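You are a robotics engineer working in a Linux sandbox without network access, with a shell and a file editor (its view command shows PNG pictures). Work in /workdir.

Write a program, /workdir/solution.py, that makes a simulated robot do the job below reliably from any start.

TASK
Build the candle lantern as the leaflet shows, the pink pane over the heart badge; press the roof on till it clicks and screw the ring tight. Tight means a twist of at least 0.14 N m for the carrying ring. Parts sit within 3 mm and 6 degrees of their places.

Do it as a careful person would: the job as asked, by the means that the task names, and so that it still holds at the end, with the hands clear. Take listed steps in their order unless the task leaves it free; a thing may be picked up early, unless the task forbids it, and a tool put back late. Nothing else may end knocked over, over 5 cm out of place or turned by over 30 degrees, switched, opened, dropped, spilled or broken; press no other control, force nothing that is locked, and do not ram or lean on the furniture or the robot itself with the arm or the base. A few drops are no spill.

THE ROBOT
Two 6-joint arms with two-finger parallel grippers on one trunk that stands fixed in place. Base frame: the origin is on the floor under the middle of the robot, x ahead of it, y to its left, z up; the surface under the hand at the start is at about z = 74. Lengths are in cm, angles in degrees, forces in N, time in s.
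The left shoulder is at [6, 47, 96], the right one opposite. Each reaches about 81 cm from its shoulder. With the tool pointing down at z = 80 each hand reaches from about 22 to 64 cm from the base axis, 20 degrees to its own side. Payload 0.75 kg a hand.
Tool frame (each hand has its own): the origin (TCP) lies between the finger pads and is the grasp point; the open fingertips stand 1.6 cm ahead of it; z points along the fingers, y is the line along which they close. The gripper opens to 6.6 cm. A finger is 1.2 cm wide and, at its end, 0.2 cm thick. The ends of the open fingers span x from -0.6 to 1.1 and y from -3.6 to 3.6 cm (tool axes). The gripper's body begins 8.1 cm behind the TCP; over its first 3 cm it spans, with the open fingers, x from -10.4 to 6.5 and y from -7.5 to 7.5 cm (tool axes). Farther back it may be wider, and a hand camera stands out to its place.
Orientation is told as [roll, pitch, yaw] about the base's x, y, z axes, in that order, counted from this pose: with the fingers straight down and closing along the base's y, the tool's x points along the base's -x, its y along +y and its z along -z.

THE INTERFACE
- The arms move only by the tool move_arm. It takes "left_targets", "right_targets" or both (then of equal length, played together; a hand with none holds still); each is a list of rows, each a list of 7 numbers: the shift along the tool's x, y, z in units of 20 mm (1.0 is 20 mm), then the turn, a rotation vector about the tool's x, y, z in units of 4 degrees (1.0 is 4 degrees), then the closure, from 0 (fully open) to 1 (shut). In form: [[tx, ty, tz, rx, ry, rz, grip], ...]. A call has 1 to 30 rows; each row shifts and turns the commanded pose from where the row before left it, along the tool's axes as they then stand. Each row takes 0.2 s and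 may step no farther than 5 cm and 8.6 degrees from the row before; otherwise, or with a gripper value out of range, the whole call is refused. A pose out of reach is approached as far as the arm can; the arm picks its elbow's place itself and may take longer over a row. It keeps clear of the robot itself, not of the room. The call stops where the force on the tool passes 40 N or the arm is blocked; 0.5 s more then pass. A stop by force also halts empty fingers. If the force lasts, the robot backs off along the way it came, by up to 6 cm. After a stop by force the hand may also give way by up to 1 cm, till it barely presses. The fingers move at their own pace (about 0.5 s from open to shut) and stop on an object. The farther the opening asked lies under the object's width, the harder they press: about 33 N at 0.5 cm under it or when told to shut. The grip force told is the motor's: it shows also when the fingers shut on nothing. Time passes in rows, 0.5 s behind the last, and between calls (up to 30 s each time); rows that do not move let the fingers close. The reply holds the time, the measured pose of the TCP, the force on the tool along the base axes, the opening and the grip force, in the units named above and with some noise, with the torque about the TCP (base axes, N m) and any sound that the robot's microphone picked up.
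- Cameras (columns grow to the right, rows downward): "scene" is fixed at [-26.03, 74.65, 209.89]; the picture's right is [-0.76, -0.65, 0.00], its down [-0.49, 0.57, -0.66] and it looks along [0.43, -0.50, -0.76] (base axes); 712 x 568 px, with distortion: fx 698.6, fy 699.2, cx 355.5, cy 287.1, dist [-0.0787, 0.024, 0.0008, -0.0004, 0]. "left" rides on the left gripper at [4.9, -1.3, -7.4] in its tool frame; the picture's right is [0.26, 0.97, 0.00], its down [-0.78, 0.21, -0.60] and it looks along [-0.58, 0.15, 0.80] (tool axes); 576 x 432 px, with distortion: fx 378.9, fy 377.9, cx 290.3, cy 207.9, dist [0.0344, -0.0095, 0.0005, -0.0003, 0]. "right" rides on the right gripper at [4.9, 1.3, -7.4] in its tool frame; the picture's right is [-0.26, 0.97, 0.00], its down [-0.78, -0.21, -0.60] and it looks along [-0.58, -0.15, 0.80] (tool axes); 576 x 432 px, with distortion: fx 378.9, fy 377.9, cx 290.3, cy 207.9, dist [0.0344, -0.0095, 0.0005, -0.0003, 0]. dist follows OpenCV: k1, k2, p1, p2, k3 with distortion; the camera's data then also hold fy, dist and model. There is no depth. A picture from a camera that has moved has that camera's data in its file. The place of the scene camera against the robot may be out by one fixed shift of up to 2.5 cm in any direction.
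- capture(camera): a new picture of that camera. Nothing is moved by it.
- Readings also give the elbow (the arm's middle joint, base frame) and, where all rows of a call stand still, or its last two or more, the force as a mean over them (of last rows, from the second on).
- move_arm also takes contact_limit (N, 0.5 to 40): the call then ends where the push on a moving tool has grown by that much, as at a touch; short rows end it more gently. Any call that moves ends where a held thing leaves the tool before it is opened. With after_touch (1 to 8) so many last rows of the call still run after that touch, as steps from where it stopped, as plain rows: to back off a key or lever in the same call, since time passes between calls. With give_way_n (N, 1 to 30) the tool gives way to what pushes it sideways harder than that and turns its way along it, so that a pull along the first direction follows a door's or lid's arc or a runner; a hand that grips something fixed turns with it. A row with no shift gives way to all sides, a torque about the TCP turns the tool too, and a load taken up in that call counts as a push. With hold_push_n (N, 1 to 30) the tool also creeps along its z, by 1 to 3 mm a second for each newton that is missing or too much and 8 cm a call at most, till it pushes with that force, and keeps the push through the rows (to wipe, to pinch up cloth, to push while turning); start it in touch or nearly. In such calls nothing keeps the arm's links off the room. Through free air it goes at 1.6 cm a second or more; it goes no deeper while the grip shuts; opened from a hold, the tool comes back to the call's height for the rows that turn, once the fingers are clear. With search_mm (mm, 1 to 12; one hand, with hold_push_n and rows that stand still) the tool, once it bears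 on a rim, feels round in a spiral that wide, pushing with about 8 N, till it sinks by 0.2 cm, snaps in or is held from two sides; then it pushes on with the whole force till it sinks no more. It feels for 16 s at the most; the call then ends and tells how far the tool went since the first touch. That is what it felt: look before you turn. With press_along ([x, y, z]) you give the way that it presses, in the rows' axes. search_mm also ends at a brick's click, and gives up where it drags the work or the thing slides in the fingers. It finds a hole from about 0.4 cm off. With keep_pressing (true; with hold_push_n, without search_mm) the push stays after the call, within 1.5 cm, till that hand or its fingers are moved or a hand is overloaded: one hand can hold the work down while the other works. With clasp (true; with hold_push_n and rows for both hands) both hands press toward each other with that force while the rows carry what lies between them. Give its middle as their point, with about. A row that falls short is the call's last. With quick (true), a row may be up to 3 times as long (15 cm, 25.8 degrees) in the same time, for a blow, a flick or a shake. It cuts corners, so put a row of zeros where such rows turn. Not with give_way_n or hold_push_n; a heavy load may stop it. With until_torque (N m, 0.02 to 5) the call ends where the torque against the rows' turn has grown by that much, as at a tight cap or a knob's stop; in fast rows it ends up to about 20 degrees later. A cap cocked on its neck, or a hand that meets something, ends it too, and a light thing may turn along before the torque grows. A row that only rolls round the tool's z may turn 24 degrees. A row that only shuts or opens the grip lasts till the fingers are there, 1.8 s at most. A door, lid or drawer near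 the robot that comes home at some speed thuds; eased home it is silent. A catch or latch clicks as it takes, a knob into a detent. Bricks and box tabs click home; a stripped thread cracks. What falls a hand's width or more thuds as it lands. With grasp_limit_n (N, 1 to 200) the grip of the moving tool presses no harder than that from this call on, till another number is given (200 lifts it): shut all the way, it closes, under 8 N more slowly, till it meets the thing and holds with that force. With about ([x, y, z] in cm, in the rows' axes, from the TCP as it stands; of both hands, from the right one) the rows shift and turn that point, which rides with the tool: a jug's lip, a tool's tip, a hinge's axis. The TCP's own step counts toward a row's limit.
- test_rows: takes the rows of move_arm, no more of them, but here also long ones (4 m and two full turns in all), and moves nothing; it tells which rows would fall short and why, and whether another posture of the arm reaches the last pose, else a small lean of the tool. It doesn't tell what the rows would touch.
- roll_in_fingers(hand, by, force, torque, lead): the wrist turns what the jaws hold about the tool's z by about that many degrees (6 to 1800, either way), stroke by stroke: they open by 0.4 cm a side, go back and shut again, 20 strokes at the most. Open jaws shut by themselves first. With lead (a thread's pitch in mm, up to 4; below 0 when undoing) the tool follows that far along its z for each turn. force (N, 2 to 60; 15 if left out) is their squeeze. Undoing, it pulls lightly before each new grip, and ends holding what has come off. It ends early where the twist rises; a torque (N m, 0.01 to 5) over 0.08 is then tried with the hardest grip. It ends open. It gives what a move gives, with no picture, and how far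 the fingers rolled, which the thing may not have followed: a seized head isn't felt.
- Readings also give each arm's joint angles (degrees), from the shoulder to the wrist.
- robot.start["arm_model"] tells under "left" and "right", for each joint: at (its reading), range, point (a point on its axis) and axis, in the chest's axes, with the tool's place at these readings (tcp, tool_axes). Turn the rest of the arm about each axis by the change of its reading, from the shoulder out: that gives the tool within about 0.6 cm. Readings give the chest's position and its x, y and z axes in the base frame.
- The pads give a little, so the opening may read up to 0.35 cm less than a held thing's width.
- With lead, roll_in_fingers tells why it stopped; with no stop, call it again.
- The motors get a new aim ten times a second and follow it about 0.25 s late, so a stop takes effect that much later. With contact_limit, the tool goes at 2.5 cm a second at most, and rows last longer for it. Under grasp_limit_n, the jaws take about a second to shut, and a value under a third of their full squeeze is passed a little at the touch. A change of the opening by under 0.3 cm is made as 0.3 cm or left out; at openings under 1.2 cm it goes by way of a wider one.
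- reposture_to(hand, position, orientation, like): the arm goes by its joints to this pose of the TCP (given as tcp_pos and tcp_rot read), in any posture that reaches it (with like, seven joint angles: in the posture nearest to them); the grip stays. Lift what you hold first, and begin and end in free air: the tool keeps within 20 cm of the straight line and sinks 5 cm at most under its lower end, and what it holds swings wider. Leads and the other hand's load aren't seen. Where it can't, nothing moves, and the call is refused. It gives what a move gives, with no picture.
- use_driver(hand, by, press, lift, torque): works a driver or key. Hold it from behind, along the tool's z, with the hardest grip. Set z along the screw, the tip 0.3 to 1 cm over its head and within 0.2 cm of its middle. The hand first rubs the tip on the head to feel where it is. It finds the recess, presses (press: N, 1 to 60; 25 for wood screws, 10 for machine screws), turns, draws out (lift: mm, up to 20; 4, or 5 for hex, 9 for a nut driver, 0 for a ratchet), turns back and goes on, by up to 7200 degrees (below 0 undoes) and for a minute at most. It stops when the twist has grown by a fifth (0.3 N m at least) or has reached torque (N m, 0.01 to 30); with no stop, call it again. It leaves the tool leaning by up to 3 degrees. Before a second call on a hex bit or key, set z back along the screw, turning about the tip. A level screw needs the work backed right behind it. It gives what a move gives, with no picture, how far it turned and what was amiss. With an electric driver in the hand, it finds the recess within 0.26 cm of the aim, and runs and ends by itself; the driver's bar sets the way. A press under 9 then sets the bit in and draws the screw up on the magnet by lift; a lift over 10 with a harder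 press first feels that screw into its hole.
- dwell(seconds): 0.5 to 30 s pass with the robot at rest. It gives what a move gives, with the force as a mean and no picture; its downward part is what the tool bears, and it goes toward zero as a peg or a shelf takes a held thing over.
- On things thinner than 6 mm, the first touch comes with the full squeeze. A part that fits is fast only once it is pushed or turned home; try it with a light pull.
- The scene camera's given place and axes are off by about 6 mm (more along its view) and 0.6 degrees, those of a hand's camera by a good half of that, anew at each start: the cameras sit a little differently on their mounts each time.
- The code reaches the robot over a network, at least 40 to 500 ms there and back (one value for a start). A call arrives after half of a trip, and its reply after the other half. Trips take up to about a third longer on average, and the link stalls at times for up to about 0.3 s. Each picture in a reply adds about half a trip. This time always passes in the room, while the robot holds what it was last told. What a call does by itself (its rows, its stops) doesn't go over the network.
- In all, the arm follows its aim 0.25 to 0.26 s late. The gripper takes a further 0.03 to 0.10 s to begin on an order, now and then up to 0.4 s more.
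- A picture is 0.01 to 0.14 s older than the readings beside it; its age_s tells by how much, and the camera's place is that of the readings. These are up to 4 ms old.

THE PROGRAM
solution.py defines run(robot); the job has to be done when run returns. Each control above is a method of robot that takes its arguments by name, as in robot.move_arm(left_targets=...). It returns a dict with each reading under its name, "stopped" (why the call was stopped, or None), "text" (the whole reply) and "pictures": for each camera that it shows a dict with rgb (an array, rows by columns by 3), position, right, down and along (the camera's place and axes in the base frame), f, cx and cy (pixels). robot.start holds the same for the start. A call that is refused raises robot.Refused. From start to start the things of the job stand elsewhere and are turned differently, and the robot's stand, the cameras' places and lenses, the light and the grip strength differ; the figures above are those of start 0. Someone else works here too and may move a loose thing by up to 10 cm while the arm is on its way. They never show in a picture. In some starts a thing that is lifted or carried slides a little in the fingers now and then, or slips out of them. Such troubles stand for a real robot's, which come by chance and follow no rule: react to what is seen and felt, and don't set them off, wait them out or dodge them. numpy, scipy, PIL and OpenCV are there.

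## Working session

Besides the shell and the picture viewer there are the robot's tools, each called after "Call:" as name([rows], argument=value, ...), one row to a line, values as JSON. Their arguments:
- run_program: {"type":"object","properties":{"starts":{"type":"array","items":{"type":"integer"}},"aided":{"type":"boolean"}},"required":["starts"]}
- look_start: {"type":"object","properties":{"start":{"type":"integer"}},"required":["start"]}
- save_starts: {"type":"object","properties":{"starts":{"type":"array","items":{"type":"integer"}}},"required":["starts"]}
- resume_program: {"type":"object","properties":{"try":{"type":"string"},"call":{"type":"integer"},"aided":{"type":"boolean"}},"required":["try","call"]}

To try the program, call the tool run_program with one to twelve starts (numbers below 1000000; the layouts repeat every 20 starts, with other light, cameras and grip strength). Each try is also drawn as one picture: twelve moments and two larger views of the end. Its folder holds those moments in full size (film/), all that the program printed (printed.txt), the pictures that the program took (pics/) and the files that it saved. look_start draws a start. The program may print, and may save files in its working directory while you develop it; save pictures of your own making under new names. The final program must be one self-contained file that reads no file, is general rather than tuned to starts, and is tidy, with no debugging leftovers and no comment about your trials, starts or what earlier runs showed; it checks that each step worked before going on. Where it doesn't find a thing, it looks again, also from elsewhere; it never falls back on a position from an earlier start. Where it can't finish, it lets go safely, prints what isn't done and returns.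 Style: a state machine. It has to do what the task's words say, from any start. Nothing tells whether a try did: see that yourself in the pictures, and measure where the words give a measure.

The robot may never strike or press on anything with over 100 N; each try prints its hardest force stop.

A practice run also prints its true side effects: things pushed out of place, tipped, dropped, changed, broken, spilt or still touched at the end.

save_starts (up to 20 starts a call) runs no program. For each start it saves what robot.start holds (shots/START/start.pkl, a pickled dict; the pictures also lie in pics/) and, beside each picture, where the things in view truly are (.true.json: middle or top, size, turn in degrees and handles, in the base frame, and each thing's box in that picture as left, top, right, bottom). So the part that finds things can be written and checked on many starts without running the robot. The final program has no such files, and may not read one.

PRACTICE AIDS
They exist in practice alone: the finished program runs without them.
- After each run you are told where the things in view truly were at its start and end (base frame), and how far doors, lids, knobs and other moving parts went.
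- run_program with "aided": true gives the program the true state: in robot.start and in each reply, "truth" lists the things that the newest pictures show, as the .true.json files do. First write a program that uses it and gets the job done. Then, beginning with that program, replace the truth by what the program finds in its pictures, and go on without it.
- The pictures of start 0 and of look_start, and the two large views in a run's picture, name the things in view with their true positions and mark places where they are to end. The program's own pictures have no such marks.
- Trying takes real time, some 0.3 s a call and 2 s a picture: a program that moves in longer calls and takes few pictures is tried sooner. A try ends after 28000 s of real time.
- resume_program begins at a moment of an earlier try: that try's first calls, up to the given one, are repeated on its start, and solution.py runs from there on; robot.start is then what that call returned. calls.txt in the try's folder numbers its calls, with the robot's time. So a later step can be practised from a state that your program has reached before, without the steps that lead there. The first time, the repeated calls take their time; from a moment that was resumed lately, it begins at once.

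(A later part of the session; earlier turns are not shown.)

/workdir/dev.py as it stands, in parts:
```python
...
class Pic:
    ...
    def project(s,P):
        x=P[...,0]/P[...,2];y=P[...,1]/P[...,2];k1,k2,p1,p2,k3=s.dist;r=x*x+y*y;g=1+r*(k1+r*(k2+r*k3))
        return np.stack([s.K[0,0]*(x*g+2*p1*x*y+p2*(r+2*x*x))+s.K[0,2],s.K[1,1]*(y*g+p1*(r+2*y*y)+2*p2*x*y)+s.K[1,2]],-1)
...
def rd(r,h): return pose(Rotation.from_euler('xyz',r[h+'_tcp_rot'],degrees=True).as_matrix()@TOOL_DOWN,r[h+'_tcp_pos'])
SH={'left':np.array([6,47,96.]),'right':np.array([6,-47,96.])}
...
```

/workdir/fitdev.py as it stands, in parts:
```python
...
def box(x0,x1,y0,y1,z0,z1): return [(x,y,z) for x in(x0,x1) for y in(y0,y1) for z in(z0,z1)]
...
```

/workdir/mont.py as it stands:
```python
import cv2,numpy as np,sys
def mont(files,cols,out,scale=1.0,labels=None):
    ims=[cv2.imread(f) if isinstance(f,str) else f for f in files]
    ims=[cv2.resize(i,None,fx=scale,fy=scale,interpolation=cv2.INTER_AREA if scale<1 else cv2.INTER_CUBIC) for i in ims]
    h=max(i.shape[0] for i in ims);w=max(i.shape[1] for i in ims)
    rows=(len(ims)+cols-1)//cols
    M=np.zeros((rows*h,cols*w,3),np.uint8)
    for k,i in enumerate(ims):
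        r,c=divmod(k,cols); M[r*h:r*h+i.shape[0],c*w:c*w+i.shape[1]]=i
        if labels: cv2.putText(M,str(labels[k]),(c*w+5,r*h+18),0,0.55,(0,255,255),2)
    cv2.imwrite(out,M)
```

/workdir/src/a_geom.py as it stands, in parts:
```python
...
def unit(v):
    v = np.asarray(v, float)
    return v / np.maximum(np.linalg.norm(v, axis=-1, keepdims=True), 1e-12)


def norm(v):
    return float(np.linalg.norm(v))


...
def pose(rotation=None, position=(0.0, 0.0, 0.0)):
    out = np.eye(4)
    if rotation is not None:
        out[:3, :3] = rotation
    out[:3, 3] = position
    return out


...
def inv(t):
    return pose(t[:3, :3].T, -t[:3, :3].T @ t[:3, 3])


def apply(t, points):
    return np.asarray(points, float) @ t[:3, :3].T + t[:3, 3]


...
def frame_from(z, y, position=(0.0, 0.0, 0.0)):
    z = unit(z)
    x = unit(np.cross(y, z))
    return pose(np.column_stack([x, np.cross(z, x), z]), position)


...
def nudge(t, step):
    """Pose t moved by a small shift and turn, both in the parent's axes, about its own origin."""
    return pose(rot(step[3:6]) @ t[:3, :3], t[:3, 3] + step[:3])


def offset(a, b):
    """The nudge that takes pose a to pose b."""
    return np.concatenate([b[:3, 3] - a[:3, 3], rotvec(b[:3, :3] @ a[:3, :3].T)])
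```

```bash
cd /workdir; cat > t9.py <<'E'
from fitdev import *
from scipy.optimize import minimize
log=pickle.load(open('runs/003_start2/log.pkl','rb'))
D=[]
for i,(n,k,r) in enumerate(log):
    if n=='capture' and 69<i<98:
        h=k['camera']; p=Pic(r['pictures'][h]); last=log[i-1][2]
        D.append((h,last[h+'_opening'],p,inv(p.T)@rd(last,h),p.rgb.max(2)<85))
D=D[:12]; print([(d[0],d[1]) for d in D])
def parts(v):
    xa,xb,zt,tt,zk,xc,xd,tk,zk2,xd2,xe,xf,tr=v[:13]
    tip=box(xa,xb,0,tt,zt,zt); knee=box(xc,xd,0,tk,zk,zk); k2=box(xc,xd2,0,tr,zk2,zk2); root=box(xe,xf,0,tr,-8.1,-8.1)
    return [np.array(tip+knee),np.array(knee+k2+root)]
def render(d,v):
    h,op,p,T,m=d; im=np.zeros(m.shape,np.uint8); o=v[13:16] if h=='left' else v[16:19]
    for s in(1,-1):
        for V in parts(v):
            V=(V+[0,op/2,0])*[1,s,1]+o
            V=np.concatenate([V[:,None]*(1-t)+V[None]*t for t in np.linspace(0,1,12)]).reshape(-1,3)
            P=apply(T,V); P=P[(P[:,2]>.3)&(np.hypot(P[:,0],P[:,1])<1.8*P[:,2])]
            if len(P)>2: cv2.fillConvexPoly(im,cv2.convexHull((p.project(P)*16).astype(np.int32)),255,cv2.LINE_AA,4)
    return im/255.
def cost(v):
    c=0
    for d in D:
        r=render(d,v); m=d[4].copy(); m[340:]=0
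        fill=np.maximum.accumulate(m[::-1],0)[::-1] # holes ignored
        hole=cv2.morphologyEx(m.astype(np.uint8),cv2.MORPH_CLOSE,np.ones((1,41),np.uint8))>0
        c+=((1-r)*m).sum()*2+(r*~hole).sum()
    return c/1000+((v[13:]/.1)**2).sum()*.3
v=np.array([-.5,.7,1.6,.15,-4.5,-2,2.8,1.3,-6,3,-1.5,2,1.6,0,0,0,0,0,0])
o=minimize(cost,v,method='Powell',options=dict(maxfev=1500,xtol=.01,direc=np.eye(len(v))*.1)); v=o.x; print(v,o.fun)
ims=[]
for d in [D[i] for i in (0,2,3,5,6,10)]:
    im=np.clip((d[2].raw[...,::-1]/255.)**.6*255,0,255).astype(np.uint8); r=(render(d,v)>.5).astype(np.uint8)
    cv2.drawContours(im,cv2.findContours(r,cv2.RETR_LIST,cv2.CHAIN_APPROX_NONE)[0],-1,(0,0,255),1); ims.append(im[::-1,::-1])
mont(ims,3,'v/a.png',scale=.8)
E
time python3 t9.py
```

```text
[('left', 6.59), ('left', 5.3), ('left', 4.01), ('left', 2.6), ('left', 1.29), ('left', 0.0), ('right', 6.59), ('right', 5.3), ('right', 4.01), ('right', 2.6), ('right', 1.29), ('right', 0.0)]
[-2.31  1.06  1.43  0.1  -5.44  1.53  2.6   2.99 -6.47  1.4   0.26  0.26  0.02  0.08 -0.08  0.02 -0.28  0.1  -0.18] 462.41687342769603
real	1m8.442s
user	1m5.709s
sys	0m2.733s
```

View /workdir/v/a.png

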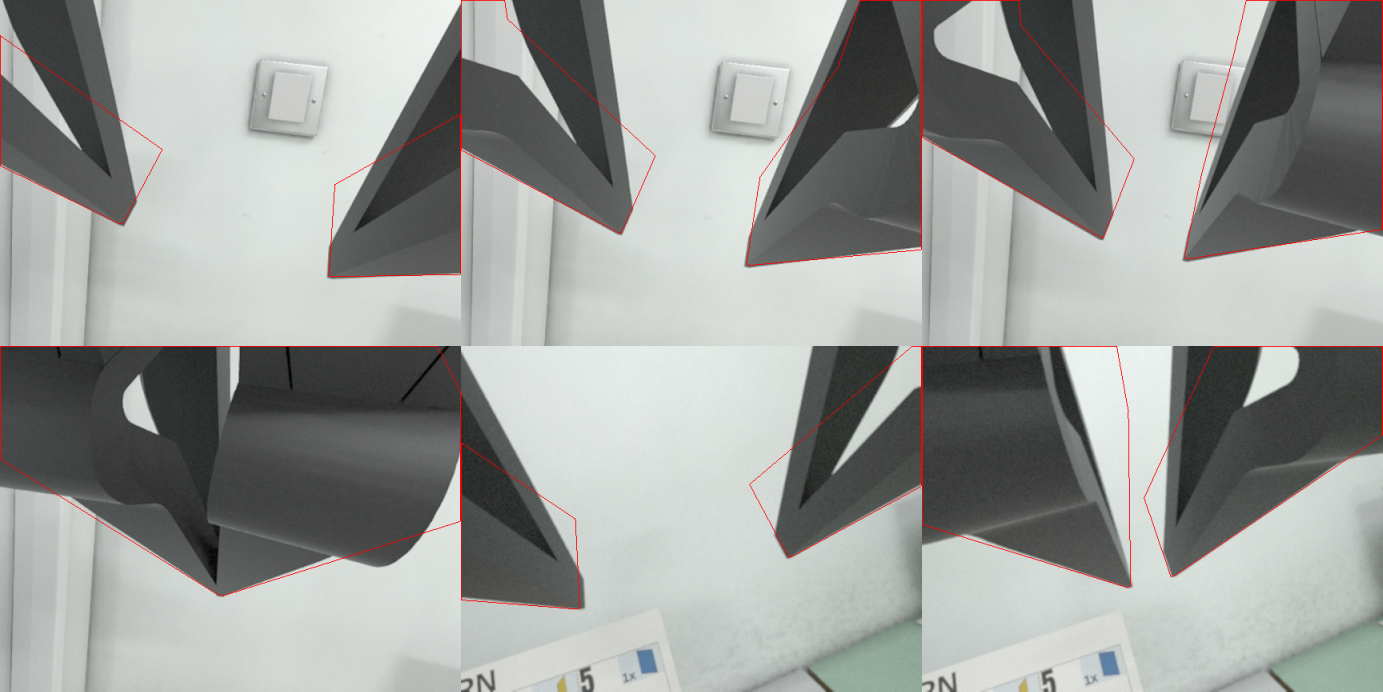

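```bash
cd /workdir; python3 - <<'E'
s=open('t9.py').read()
s=s.replace("""m=d[4].copy(); m[340:]=0
        fill=np.maximum.accumulate(m[::-1],0)[::-1] # holes ignored
        hole=cv2.morphologyEx(m.astype(np.uint8),cv2.MORPH_CLOSE,np.ones((1,41),np.uint8))>0
        c+=((1-r)*m).sum()*2+(r*~hole).sum()""","""m=d[4]
        c+=(r[m]<.5).sum()*1.5+r[d[5]].sum()""")
s=s.replace("D=D[:12];","""D=D[:12]
for i,d in enumerate(D):
    m=d[4].copy(); m[:100]=0; n,l=cv2.connectedComponents((~m).astype(np.uint8)); D[i]=(*d[:4],m,l==l[0,0])
""").replace("\n print([(d[0]","\nprint([(d[0]")
s=s.replace("v=np.array([-.5,.7,1.6,.15,-4.5,-2,2.8,1.3,-6,3,-1.5,2,1.6,","v=np.array([-.2,1.0,1.5,.15,-4.5,-1.5,2.8,1.3,-5.5,3,-1.5,2,1.6,")
s=s.replace("*.3\n","*.3+((v[:13]-v0[:13])**2).sum()*2\n").replace("o=minimize","v0=v.copy();o=minimize")
open('t9.py','w').write(s)
E
time python3 t9.py
```

```text
[('left', 6.59), ('left', 5.3), ('left', 4.01), ('left', 2.6), ('left', 1.29), ('left', 0.0), ('right', 6.59), ('right', 5.3), ('right', 4.01), ('right', 2.6), ('right', 1.29), ('right', 0.0)]Traceback (most recent call last):
  File "/workdir/t9.py", line 33, in <module>
    v0=v.copy();o=minimize(cost,v,method='Powell',options=dict(maxfev=1500,xtol=.01,direc=np.eye(len(v))*.1)); v=o.x; print(v,o.fun)
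                  ~~~~~~~~^^^^^^^^^^^^^^^^^^^^^^^^^^^^^^^^^^^^^^^^^^^^^^^^^^^^^^^^^^^^^^^^^^^^^^^^^^^^^^^^^^^
    res = _minimize_powell(fun, x0, args, callback, bounds, **options)
    fval = func(x)
    fx = function(np.copy(x), *(wrapper_args + args))
  File "/workdir/t9.py", line 29, in cost
    r=render(d,v); m=d[4]
  File "/workdir/t9.py", line 18, in render
    h,op,p,T,m=d; im=np.zeros(m.shape,np.uint8); o=v[13:16] if h=='left' else v[16:19]
    ^^^^^^^^^^
ValueError: too many values to unpack (expected 5)

real	0m0.593s
user	0m0.712s
sys	0m0.055s
```

View /workdir/v/a.png

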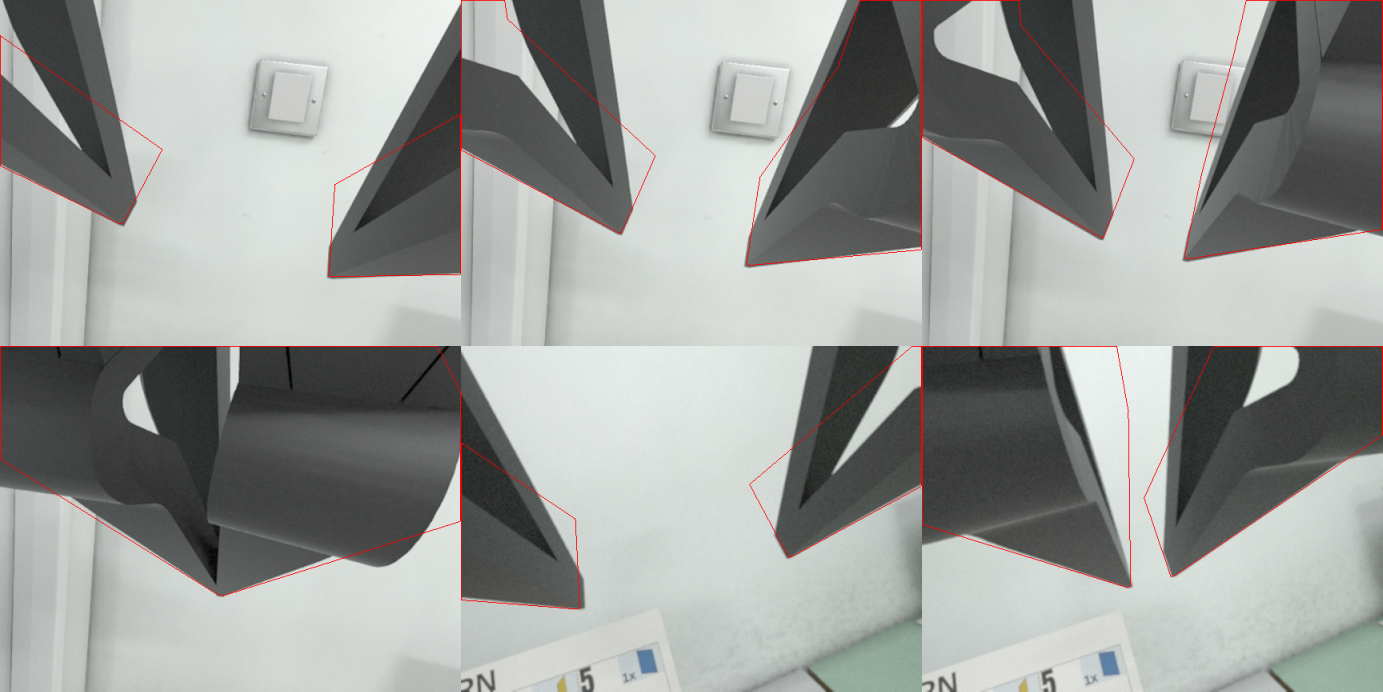

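```bash
cd /workdir; sed -i 's/h,op,p,T,m=d;/h,op,p,T,m=d[:5];/; s/mont(ims,3,.v\/a.png.,scale=.8)/mont(ims,3,"v\/a.png",scale=.6)/' t9.py; time python3 t9.py
```

```text
[('left', 6.59), ('left', 5.3), ('left', 4.01), ('left', 2.6), ('left', 1.29), ('left', 0.0), ('right', 6.59), ('right', 5.3), ('right', 4.01), ('right', 2.6), ('right', 1.29), ('right', 0.0)]
[ 0.08  1.01  1.47  0.   -5.08 -0.96  2.6   2.55 -5.32  2.54 -1.5   1.85  1.85  0.11 -0.17  0.06 -0.26  0.13 -0.11] 101.45684695356843
real	0m52.433s
user	0m50.433s
sys	0m1.679s
```

View /workdir/v/a.png

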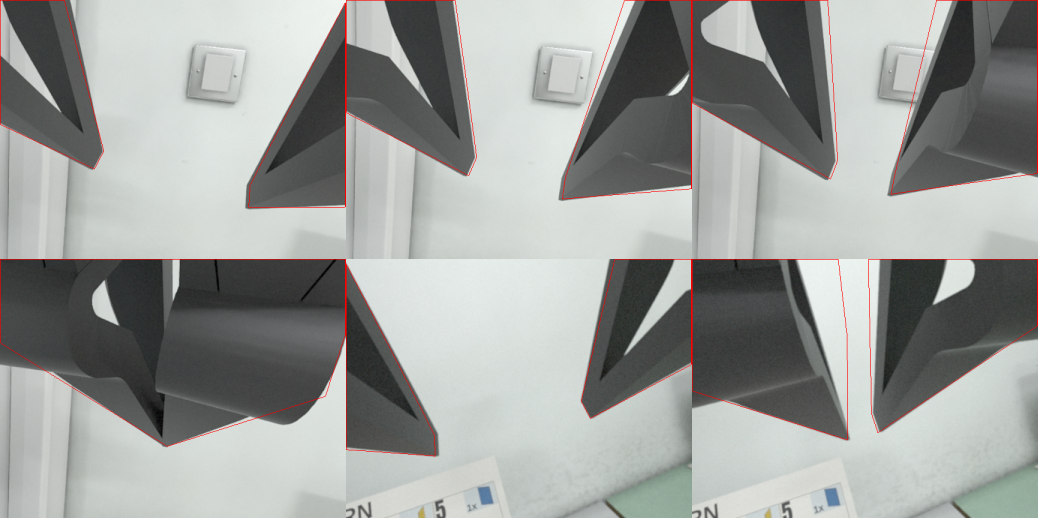

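```bash
cd /workdir
cat > src/b_vision.py <<'E'
# ----------------------------------------------------------------------------------------------
# Shapes: unions of convex pieces, each with a paint
# ----------------------------------------------------------------------------------------------
def box(xs, ys, zs):
    return np.array([(x, y, z) for x in xs for y in ys for z in zs], float)


def rounded_box(half_x, half_y, radius, levels):
    """A slab with round corners; levels are (inset, height) pairs."""
    arc = np.radians([0.0, 30.0, 60.0, 90.0])
    return np.array([(sx * (half_x - radius + (radius - inset) * np.cos(a)),
                      sy * (half_y - radius + (radius - inset) * np.sin(a)), z)
                     for inset, z in levels for sx in (1, -1) for sy in (1, -1) for a in arc])


def lathe(profile, sides=36):
    """A body of revolution about z; the profile holds (radius, height) pairs."""
    angles = np.arange(sides) * 2 * np.pi / sides
    return np.array([(r * np.cos(a), r * np.sin(a), z) for r, z in profile for a in angles])


def torus(major, minor, height, pieces=20):
    """The convex pieces of a loop that stands in the x-z plane."""
    tube = np.arange(12) * np.pi / 6
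    cuts = [[((major + minor * np.cos(t)) * np.cos(a), minor * np.sin(t),
              height + (major + minor * np.cos(t)) * np.sin(a)) for t in tube]
            for a in np.arange(pieces + 1) * 2 * np.pi / pieces]
    return [np.array(a + b) for a, b in zip(cuts, cuts[1:])]


class Piece:
    def __init__(self, corners, paint):
        self.corners, self.paint = np.asarray(corners, float), paint
        self.planes = np.unique(ConvexHull(self.corners).equations.round(4) + 0.0, axis=0)
        self.middle = self.corners.mean(0)
        self.radius = np.linalg.norm(self.corners - self.middle, axis=1).max()

    def moved(self, t, paint):
        return Piece(apply(t, self.corners), paint)

    def entry(self, eye, rays):
        """How far along each unit ray from the eye the piece begins; infinite where it is missed."""
        out = np.full(len(rays), np.inf)
        to_middle = self.middle - eye
        near = (rays @ to_middle) ** 2 > to_middle @ to_middle - self.radius ** 2
        if near.any():
            slope = rays[near] @ self.planes[:, :3].T
            slope[slope == 0] = 1e-12
            cross = -(self.planes[:, :3] @ eye + self.planes[:, 3]) / slope
            enter = np.where(slope < 0, cross, 0.0).max(1)
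            leave = np.where(slope > 0, cross, np.inf).min(1)
            out[near] = np.where(enter < leave, enter, np.inf)
        return out

    def distance(self, points):
        """A lower bound of the points' distance from the piece; negative inside it."""
        return (points @ self.planes[:, :3].T + self.planes[:, 3]).max(-1)


def outline(shape, eye, spacing):
    """Points on the visible outline of a shape, their outward directions and their paints.

    The eye is given in the shape's axes and the spacing is an angle. Pieces without a paint only hide others.
    """
    points, outward, paints = [], [], []
    for piece in shape:
        if piece.paint is None:
            continue
        view = frame_from(piece.middle - eye, (0.31, 0.83, 0.47), eye)
        seen = apply(inv(view), piece.corners)
        if seen[:, 2].min() < 0.1:
            continue
        flat = seen[:, :2] / seen[:, 2:]
        order = cv2.convexHull((1e4 * flat).astype(np.float32), returnPoints=False).ravel()
        after = np.roll(order, -1)
        reach = np.concatenate([[0.0], np.cumsum(np.linalg.norm(flat[after] - flat[order], axis=1))])
        at = np.arange(spacing / 2, reach[-1], spacing)
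        edge = np.searchsorted(reach, at, side="right") - 1
        start, end = piece.corners[order[edge]], piece.corners[after[edge]]
        share = (at - reach[edge]) / (reach[edge + 1] - reach[edge])
        normal = unit(np.cross(end - start, start - eye))
        points.append(start + share[:, None] * (end - start))
        outward.append(normal * np.sign(np.sum(normal * (start - piece.middle), axis=1))[:, None])
        paints += [piece.paint] * len(at)
    if not paints:
        return np.zeros((0, 3)), np.zeros((0, 3)), np.array([], str)
    points, outward, paints = np.concatenate(points), np.concatenate(outward), np.array(paints)
    depth = np.linalg.norm(points - eye, axis=1)
    keep = np.ones(len(points), bool)
    for aside in (0.001, 0.008):
        rays = unit(unit(points - eye) + aside * outward)
        for piece in shape:
            entry = piece.entry(eye, rays)
            keep &= ~((entry < depth + 0.1) | (np.isfinite(entry) & (paints == piece.paint)))
    return points[keep], outward[keep], paints[keep]


# ----------------------------------------------------------------------------------------------
# Pictures and colours (colours are relative to the grey of the table)
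# ----------------------------------------------------------------------------------------------
def ramp(value, zero, one):
    return np.clip((value - zero) / (one - zero), 0.0, 1.0)


def likeness(paint, rgb):
    """How much each colour looks like a paint, from 0 to 1."""
    r, g, b = rgb[..., 0], rgb[..., 1], rgb[..., 2]
    top = np.maximum(np.maximum(r, g), b) + 0.03
    spread = (top - 0.03 - np.minimum(np.minimum(r, g), b)) / top
    if paint == "black":
        return ramp(top, 0.72, 0.5) * ramp(spread * top, 0.14, 0.07)
    if paint == "brass":
        return ramp((g - b) / top, 0.27, 0.42) * ramp((r - g) / top, -0.02, 0.05) * ramp(top, 0.14, 0.24)
    if paint == "yellow":
        return ramp((g - b) / top, 0.3, 0.45) * ramp((r - g) / top, 0.32, 0.24) * ramp((r - g) / top, -0.25, -0.1)
    if paint == "pink":
        return ramp((r - g) / top, 0.2, 0.35) * ramp((b - g) / top, -0.02, 0.08) * ramp(top, 0.2, 0.3)
    if paint == "green":
        return ramp((g - np.maximum(r, b)) / top, 0.08, 0.22) * ramp(top, 0.18, 0.28)
    if paint == "blue":
        return ramp((b - r) / top, 0.25, 0.45) * ramp((b - g) / top, 0.05, 0.2) * ramp(top, 0.2, 0.3)
    if paint == "red":
        return ramp((r - g) / top, 0.35, 0.5) * ramp((b - g) / top, -0.08, 0.0) * ramp(top, 0.25, 0.4)
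    if paint == "wood":
        return ramp((r - g) / top, 0.1, 0.2) * ramp((g - b) / top, 0.03, 0.09) * ramp((g - b) / top, 0.42, 0.32)
    if paint == "cream":
        return (ramp((g - b) / top, 0.04, 0.085) * ramp((g - b) / top, 0.32, 0.24)
                * ramp(np.abs(r - g - 0.03 * top) / top, 0.12, 0.07) * ramp(top, 0.35, 0.5))
    return ramp(spread, 0.13, 0.07) * ramp(top, 0.52, 0.68)


def table_grey(rgb):
    """The commonest pale colour of a picture."""
    pixels = cv2.blur(rgb, (5, 5))[::5, ::5].reshape(-1, 3) + 1.0
    tint = np.log(pixels[:, [0, 2]] / pixels[:, [1]])
    pale = (pixels.mean(1) > 90) & (np.abs(tint).max(1) < 0.25)
    if pale.sum() < 50:
        return np.full(3, 160.0)
    chosen, centre = pale, np.median(tint[pale], axis=0)
    for _ in range(5):
        away = np.abs(tint - centre).max(1)
        chosen = pale & (away <= max(0.03, np.percentile(away[pale], 10)))
        centre = tint[chosen].mean(0)
    return np.median(pixels[chosen], axis=0)


class Picture:
    """A camera picture with its lens, the camera's pose and a mask of what the hand hides."""

    def __init__(self, data, camera, grey):
        self.raw, self.camera, self.grey = data["rgb"], camera, np.asarray(grey, np.float32)
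        self.focal = np.array([data["f"], data.get("fy", data["f"])], float)
        self.centre = np.array([data["cx"], data["cy"]], float)
        self.dist = np.array(data.get("dist", np.zeros(5)), float)
        self.blind = np.ones(self.raw.shape[:2], np.uint8)
        self.blind[3:-3, 3:-3] = 0

    @property
    def eye(self):
        return self.camera[:3, 3]

    def project(self, points):
        """Pixels of points; those far out of view come out far outside the picture."""
        seen = apply(inv(self.camera), points)
        depth = np.maximum(seen[..., 2], 1e-3)
        x, y = seen[..., 0] / depth, seen[..., 1] / depth
        k1, k2, p1, p2, k3 = self.dist
        r2 = np.minimum(x * x + y * y, 1.5)
        gain = 1 + r2 * (k1 + r2 * (k2 + r2 * k3))
        bent = np.stack([x * gain + 2 * p1 * x * y + p2 * (r2 + 2 * x * x),
                         y * gain + 2 * p2 * x * y + p1 * (r2 + 2 * y * y)], -1)
        bent[seen[..., 2] < 1e-3] = 50.0
        return np.clip(bent, -50.0, 50.0) * self.focal + self.centre

    def rays(self, pixels):
        lens = np.array([[self.focal[0], 0, self.centre[0]], [0, self.focal[1], self.centre[1]], [0, 0, 1]])
        flat = cv2.undistortPoints(np.array(pixels, float).reshape(-1, 1, 2), lens, self.dist).reshape(-1, 2)
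        return unit(np.column_stack([flat, np.ones(len(flat))])) @ self.camera[:3, :3].T

    def at_height(self, pixels, z):
        rays = self.rays(pixels)
        return self.eye + rays * ((z - self.eye[2]) / np.minimum(rays[:, 2], -1e-3))[:, None]

    def colours(self, pixels):
        """Interpolated colours at a two-dimensional array of pixels."""
        pixels = pixels.astype(np.float32)
        return cv2.remap(self.raw.astype(np.float32), pixels[..., 0], pixels[..., 1], cv2.INTER_LINEAR,
                         borderMode=cv2.BORDER_REPLICATE) / self.grey

    def paint_map(self, paint, blur=1.0):
        return likeness(paint, cv2.GaussianBlur(self.raw.astype(np.float32), (0, 0), blur) / self.grey)

    def look_up(self, image, pixels):
        """The nearest values of an image; pixels outside it get those of its border."""
        index = np.rint(pixels).astype(int)
        return image[np.clip(index[..., 1], 0, image.shape[0] - 1), np.clip(index[..., 0], 0, image.shape[1] - 1)]

    def shows(self, pixels):
        return self.look_up(self.blind, pixels) == 0

    def cover(self, shape, place):
        """The mask of a shape at a place."""
        mask = np.zeros(self.blind.shape, np.uint8)
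        for piece in shape:
            corners = apply(place, piece.corners)
            if len(corners) <= 24:
                shares = np.linspace(0.0, 0.5, 7)[:, None, None, None]
                corners = (corners[:, None] * shares + corners[None] * (1 - shares)).reshape(-1, 3)
            seen = apply(inv(self.camera), corners)
            corners = corners[np.hypot(seen[:, 0], seen[:, 1]) < 2.5 * seen[:, 2]]
            if len(corners) > 2:
                cv2.fillConvexPoly(mask, cv2.convexHull(np.rint(self.project(corners)).astype(np.int32)), 1)
        return mask

    def hide(self, shape, place, margin):
        disc = cv2.getStructuringElement(cv2.MORPH_ELLIPSE, (2 * margin + 1, 2 * margin + 1))
        self.blind |= cv2.dilate(self.cover(shape, place), disc)


# ----------------------------------------------------------------------------------------------
# Fitting a shape's outline to the edges in pictures
# ----------------------------------------------------------------------------------------------
def match_edges(picture, shape, place, reach):
    """For each outline point in view: the point, the edge's normal, the edge's pixel, and if one was found."""
    eye = apply(inv(place), picture.eye)
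    points, outward, paints = outline(shape, eye, (4.0 if reach > 5 else 2.5) / picture.focal[0])
    pixels = picture.project(apply(place, points))
    normals = unit(picture.project(apply(place, points + 0.01 * outward)) - pixels)
    keep = picture.shows(pixels) & picture.shows(pixels + 3 * normals)
    points, paints, pixels, normals = points[keep], paints[keep], pixels[keep], normals[keep]
    if not len(points):
        return points, normals, pixels, np.zeros(0, bool)
    steps = np.arange(-reach - 5.0, reach + 5.25, 0.5)
    lines = pixels[:, None] + normals[:, None] * steps[:, None]
    along = normals[:, None, ::-1] * (1.0, -1.0)
    colours = sum(picture.colours(lines + side * along) for side in (-1.0, 0.0, 1.0)) / 3
    inside = np.zeros(colours.shape[:2])
    for paint in set(paints):
        inside[paints == paint] = likeness(paint, colours[paints == paint])
    total = np.cumsum(inside, axis=1)
    index = np.arange(10, len(steps) - 10)
    score = (total[:, index - 1] - total[:, index - 6] - total[:, index + 5] + total[:, index]) / 5
    score *= picture.shows(lines[:, index])
    best = np.argmax(score * np.exp(-0.5 * (steps[index] / (1.5 * reach)) ** 2), axis=1)
    rows = np.arange(len(points))
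    found = score[rows, best] > 0.3
    best = index[best]
    contrast = unit(colours[rows, best + 5] - colours[rows, best - 5])
    level = np.einsum("nkc,nc->nk", colours, contrast)
    near = best[:, None] + np.arange(-5, 6)
    slope = sum(level[rows[:, None], near + k] - level[rows[:, None], near - k] for k in (1, 2))
    peak = 1 + np.argmax(slope[:, 1:-1], axis=1)
    before, top, after = (slope[rows, peak + k] for k in (-1, 0, 1))
    fine = np.clip(0.5 * (after - before) / np.maximum(2 * top - before - after, 1e-6), -1.0, 1.0)
    return points, normals, pixels + normals * (steps[near[rows, peak]] + 0.5 * fine)[:, None], found


class Fit:
    """A pose, how well the outline there is backed by edges, and the information that they give about it."""

    def __init__(self, place, support, matched, information):
        self.place, self.support, self.matched, self.information = place, support, matched, information


def fit_shape(pictures, shape, guess, slack, reaches=(10, 6, 4, 3, 2), prior=None):
    """Moves a shape from a guessed pose onto its edges.

    The slack gives how far the pose may stray from the prior (by default the guess) in the shape's own axes:
    three shifts and three turns.
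    """
    place, prior = guess, guess if prior is None else prior
    axes = np.kron(np.eye(2), prior[:3, :3])
    spring = axes @ np.diag(1.0 / np.concatenate([slack[:3], np.radians(slack[3:])]) ** 2) @ axes.T
    information, misses, expected = np.zeros((6, 6)), np.zeros(0), 0
    for reach in reaches:
        matches = [(picture, *match_edges(picture, shape, place, reach)) for picture in pictures]
        expected = sum(len(found) for *_, found in matches)
        for scale in (reach / 2, reach / 4, reach / 5):
            slopes, misses = [], []
            for picture, points, normals, edges, found in matches:
                world, normal = apply(place, points[found]), normals[found]
                pixels = picture.project(world)
                pull = np.stack([np.sum((picture.project(world + 1e-3 * axis) - pixels) * normal, axis=1)
                                 for axis in np.eye(3)], 1) * 1e3
                slopes.append(np.column_stack([pull, np.cross(world - place[:3, 3], pull)]))
                misses.append(np.sum((edges[found] - pixels) * normal, axis=1))
            slopes, misses = np.concatenate(slopes), np.concatenate(misses)
            weighted = slopes.T / (1 + (misses / scale) ** 2) / (1.0 + scale) ** 2
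            information = weighted @ slopes
            place = nudge(place, np.linalg.solve(information + spring,
                                                 weighted @ misses + spring @ offset(place, prior)))
    matched = int(np.sum(np.abs(misses) < 1.0))
    return Fit(place, matched / max(expected, 1), matched, information)

E
cat > dv.py <<'E'
import sys,pickle,json,glob,os
from dev import rd,qread,fk,jac,ik,SH,truth,start,mont,chain
exec(open('/workdir/src/a_geom.py').read());exec(open('/workdir/src/b_vision.py').read())
np.set_printoptions(precision=2,suppress=True,linewidth=170)
def given(d): return pose(Rotation.from_matrix(np.array([d['right'],d['down'],d['along']]).T).as_matrix(),d['position'])
def draw(p,items,s=2,g=0.7,im=None):
    if im is None:
        im=cv2.resize(p.raw[...,::-1],None,fx=s,fy=s,interpolation=cv2.INTER_CUBIC); im=np.clip((im/255.)**g*255*1.05,0,255).astype(np.uint8)
    for shape,T in items:
        P,O,_=outline(shape,apply(inv(T),p.eye),3/380)
        for u in p.project(apply(T,P)):
            if np.abs(u).max()<3000: cv2.circle(im,tuple(np.round(((u+.5)*s-.5)*16).astype(int).tolist()),9,(0,0,255) if p.shows(u) else (255,100,0),-1,cv2.LINE_AA,4)
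    return im
def crop(im,p,P,s,half):
    u=(p.project(np.array(P,float))*s).astype(int); im=cv2.copyMakeBorder(im,half,half,half,half,0); u=np.clip(u,0,[im.shape[1]-2*half,im.shape[0]-2*half])
    return im[u[1]:u[1]+2*half,u[0]:u[0]+2*half][::-1,::-1]
E
cat > t10.py <<'E'
from dv import *
from scipy.optimize import least_squares
# finger model from the open fingers of all starts
def fingers(v,op):
    xa,xb,zt,tt,xc,xd,tk,yi,yo=v
    V=np.r_[box((xa,xb),(0,tt),(zt,)),[(xc,yi,-4),(xd,yo,-4),(xc,tk,-4),(xd,tk,-4)]]
    return [(V+[0,op/2,0])*[1,s,1] for s in(1,-1)]
D=[]
for s in range(20):
    st=start(s)
    for h in('left','right'):
        d=st['pictures'][h]; D.append([Picture(d,inv(rd(st,h))@given(d),table_grey(d['rgb'])),st[h+'_opening'],np.eye(4)])
log=pickle.load(open('runs/003_start2/log.pkl','rb'))
v=np.array([.08,1.0,1.5,.08,-.8,2.35,2.1,0.05,0.05])
for it,reach in enumerate((14,8,5,3,2,2)):
    S=[Piece(V,'black') for V in fingers(v,6.59)]
    M=[]
    for d in D:
        f=fit_shape([d[0]],S,d[2],np.array([.2,.2,.2,.35,.35,.35]),(14,10,8) if it==0 else (reach,),prior=np.eye(4)); d[2]=f.place; 
        P,n,e,ok=match_edges(d[0],S,d[2],reach); P,n,e=P[ok],n[ok],e[ok]
        M.append((P,n,e,f.support))
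    # express points as convex combos along edges
    V0=np.concatenate(fingers(v,6.59)); pairs=[(i,j) for i in range(16) for j in range(i) if i//8==j//8]
    A=V0[[p[0] for p in pairs]];B=V0[[p[1] for p in pairs]]
    W=[]
    for P,n,e,_ in M:
        t=((P[:,None]-A)*(B-A)).sum(2)/((B-A)**2).sum(1); dd=np.linalg.norm(A+t[...,None]*(B-A)-P[:,None],axis=2); k=dd.argmin(1); W.append((np.array(pairs)[k],t[np.arange(len(k)),k]))
    def res(x,i):
        V=np.concatenate(fingers(v+x[:9],6.59)); (k,t),(P,n,e,_),d=W[i],M[i],D[i]
        T=nudge(d[2],x[9:]); Q=V[k[:,0]]*(1-t[:,None])+V[k[:,1]]*t[:,None]
        return np.r_[((d[0].project(apply(T,Q))-e)*n).sum(1)/2,offset(np.eye(4),T)/np.r_[.2,.2,.2,np.radians([.35]*3)]]
    H=np.zeros((9+6*len(D),)*2);g=np.zeros(len(H))
    for i in range(len(D)):
        r=res(np.zeros(15),i);J=np.array([(res(np.eye(15)[k]*1e-4,i)-r)/1e-4 for k in range(15)]).T; w=1/(1+(r/(reach/8))**2); w[-6:]=1
        ix=np.r_[0:9,9+6*i:15+6*i]; H[np.ix_(ix,ix)]+=J.T*w@J; g[ix]-=J.T@(w*r)
    x=np.linalg.solve(H+np.eye(len(H)),g); v=v+x[:9]
    for i,d in enumerate(D): d[2]=nudge(d[2],x[9+6*i:15+6*i])
    print(reach,v.round(3).tolist(),np.mean([m[3] for m in M]))
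E=np.array([offset(np.eye(4),d[2]) for d in D]);E[:,3:]=np.degrees(E[:,3:])
print(E[::2].mean(0),E[1::2].mean(0),E.std(0)); print(E[:8]); print(np.array([m[3] for m in M]))
C=np.array([(inv(d[2])@d[0].camera)[:3,3] for d in D]);print(C[::2].mean(0),C[::2].std(0),C[1::2].mean(0),C[1::2].std(0))
S=[Piece(V,'black') for V in fingers(v,6.59)]
mont([draw(d[0],[(S,d[2])],s=1.5)[130:][::-1,::-1] for d in D[2:4]],2,'v/a.png')
E
time python3 t10.py
```

```text
14 [-0.113, 0.885, 1.258, 0.079, -1.356, 1.969, 2.27, 0.174, 0.05] 0.362060424399021
8 [-0.12, 0.889, 1.274, 0.08, -1.593, 1.98, 2.276, 0.27, 0.05] 0.5364980438926252
5 [-0.128, 0.885, 1.314, 0.079, -1.724, 1.983, 2.308, 0.345, 0.05] 0.6215556021206201
3 [-0.137, 0.876, 1.367, 0.077, -1.796, 2.011, 2.267, 0.376, 0.05] 0.6638007178719759
2 [-0.141, 0.872, 1.415, 0.076, -1.834, 2.033, 2.229, 0.393, 0.05] 0.6802972556052593
2 [-0.149, 0.865, 1.457, 0.075, -1.878, 2.037, 2.217, 0.408, 0.05] 0.6884056757743215
[-0.03 -0.03  0.29 -0.16  0.    0.13] [ 0.03 -0.02  0.17  0.2   0.03 -0.17] [0.27 0.23 0.33 0.24 0.19 0.36]
[[-0.09 -0.22  0.19  0.05 -0.27  0.45]
 [-0.04  0.2   0.05  0.18  0.06 -0.12]
 [-0.44 -0.01  0.14 -0.29 -0.2   0.17]
 [-0.08 -0.06  0.34  0.18  0.09 -0.6 ]
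 [ 0.24 -0.06  0.2   0.01  0.26  0.22]
 [-0.22  0.04  0.03 -0.05 -0.14 -0.21]
 [-0.19  0.12  0.31 -0.2  -0.22  0.33]
 [-0.26 -0.2   0.24  0.42  0.01 -0.37]]
[0.48 0.79 0.84 0.37 0.78 0.85 0.77 0.77 0.86 0.83 0.58 0.68 0.72 0.68 0.75 0.46 0.83 0.7  0.82 0.47 0.86 0.73 0.89 0.7  0.81 0.9  0.48 0.49 0.67 0.7  0.8  0.39 0.65
 0.7  0.56 0.33 0.73 0.72 0.67 0.7 ]
[ 4.88 -1.26 -7.65] [0.28 0.19 0.29] [ 4.84  1.29 -7.49] [0.25 0.23 0.34]
real	0m3.859s
user	0m3.690s
sys	0m0.248s
```

```bash
cd /workdir; sed -i 's/v=np.array(\[.08,1.0,1.5,.08,-.8,2.35,2.1,0.05,0.05\])/v=np.array([-.15,.87,1.62,.075,-1.9,2.05,2.2,0.42,0.3])/; s/enumerate((14,8,5,3,2,2))/enumerate((14,8,5,5,5,5,3,3,3,3,2,2,2,2))/' t10.py; python3 t10.py | tail -18
```

```text
3 [-0.166, 0.853, 1.64, 0.075, -2.02, 2.082, 2.209, 0.468, 0.3] 0.7399356913796599
3 [-0.166, 0.854, 1.644, 0.073, -2.021, 2.082, 2.215, 0.469, 0.3] 0.7422866388547935
2 [-0.166, 0.853, 1.647, 0.076, -2.027, 2.075, 2.232, 0.472, 0.3] 0.7438548511334288
2 [-0.165, 0.853, 1.655, 0.076, -2.033, 2.073, 2.248, 0.473, 0.3] 0.7447768249315796
2 [-0.165, 0.854, 1.662, 0.075, -2.039, 2.07, 2.265, 0.476, 0.3] 0.7463736320121104
2 [-0.165, 0.853, 1.667, 0.075, -2.042, 2.073, 2.27, 0.478, 0.3] 0.7478797851194555
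[-0.01 -0.03  0.06 -0.06 -0.02  0.13] [ 0.01  0.02  0.08  0.12  0.02 -0.13] [0.27 0.24 0.3  0.19 0.18 0.24]
[[ 0.06 -0.37 -0.39  0.18 -0.2   0.03]
 [-0.02  0.2  -0.15  0.07  0.06 -0.2 ]
 [-0.42 -0.01 -0.07 -0.17 -0.2   0.24]
 [-0.29  0.06  0.8   0.03  0.28  0.07]
 [ 0.25 -0.06 -0.01  0.15  0.24  0.29]
 [-0.21  0.04 -0.17 -0.2  -0.17 -0.29]
 [-0.17  0.13  0.1  -0.05 -0.23  0.41]
 [-0.25 -0.21  0.04  0.28 -0.03 -0.47]]
[0.64 0.82 0.88 0.56 0.88 0.88 0.84 0.79 0.91 0.87 0.84 0.74 0.81 0.72 0.77 0.54 0.92 0.74 0.91 0.53 0.94 0.79 0.96 0.72 0.82 0.93 0.68 0.56 0.75 0.14 0.86 0.62 0.67
 0.47 0.8  0.65 0.77 0.75 0.75 0.71]
[ 4.86 -1.27 -7.42] [0.28 0.23 0.25] [ 4.86  1.26 -7.4 ] [0.24 0.22 0.31]
```

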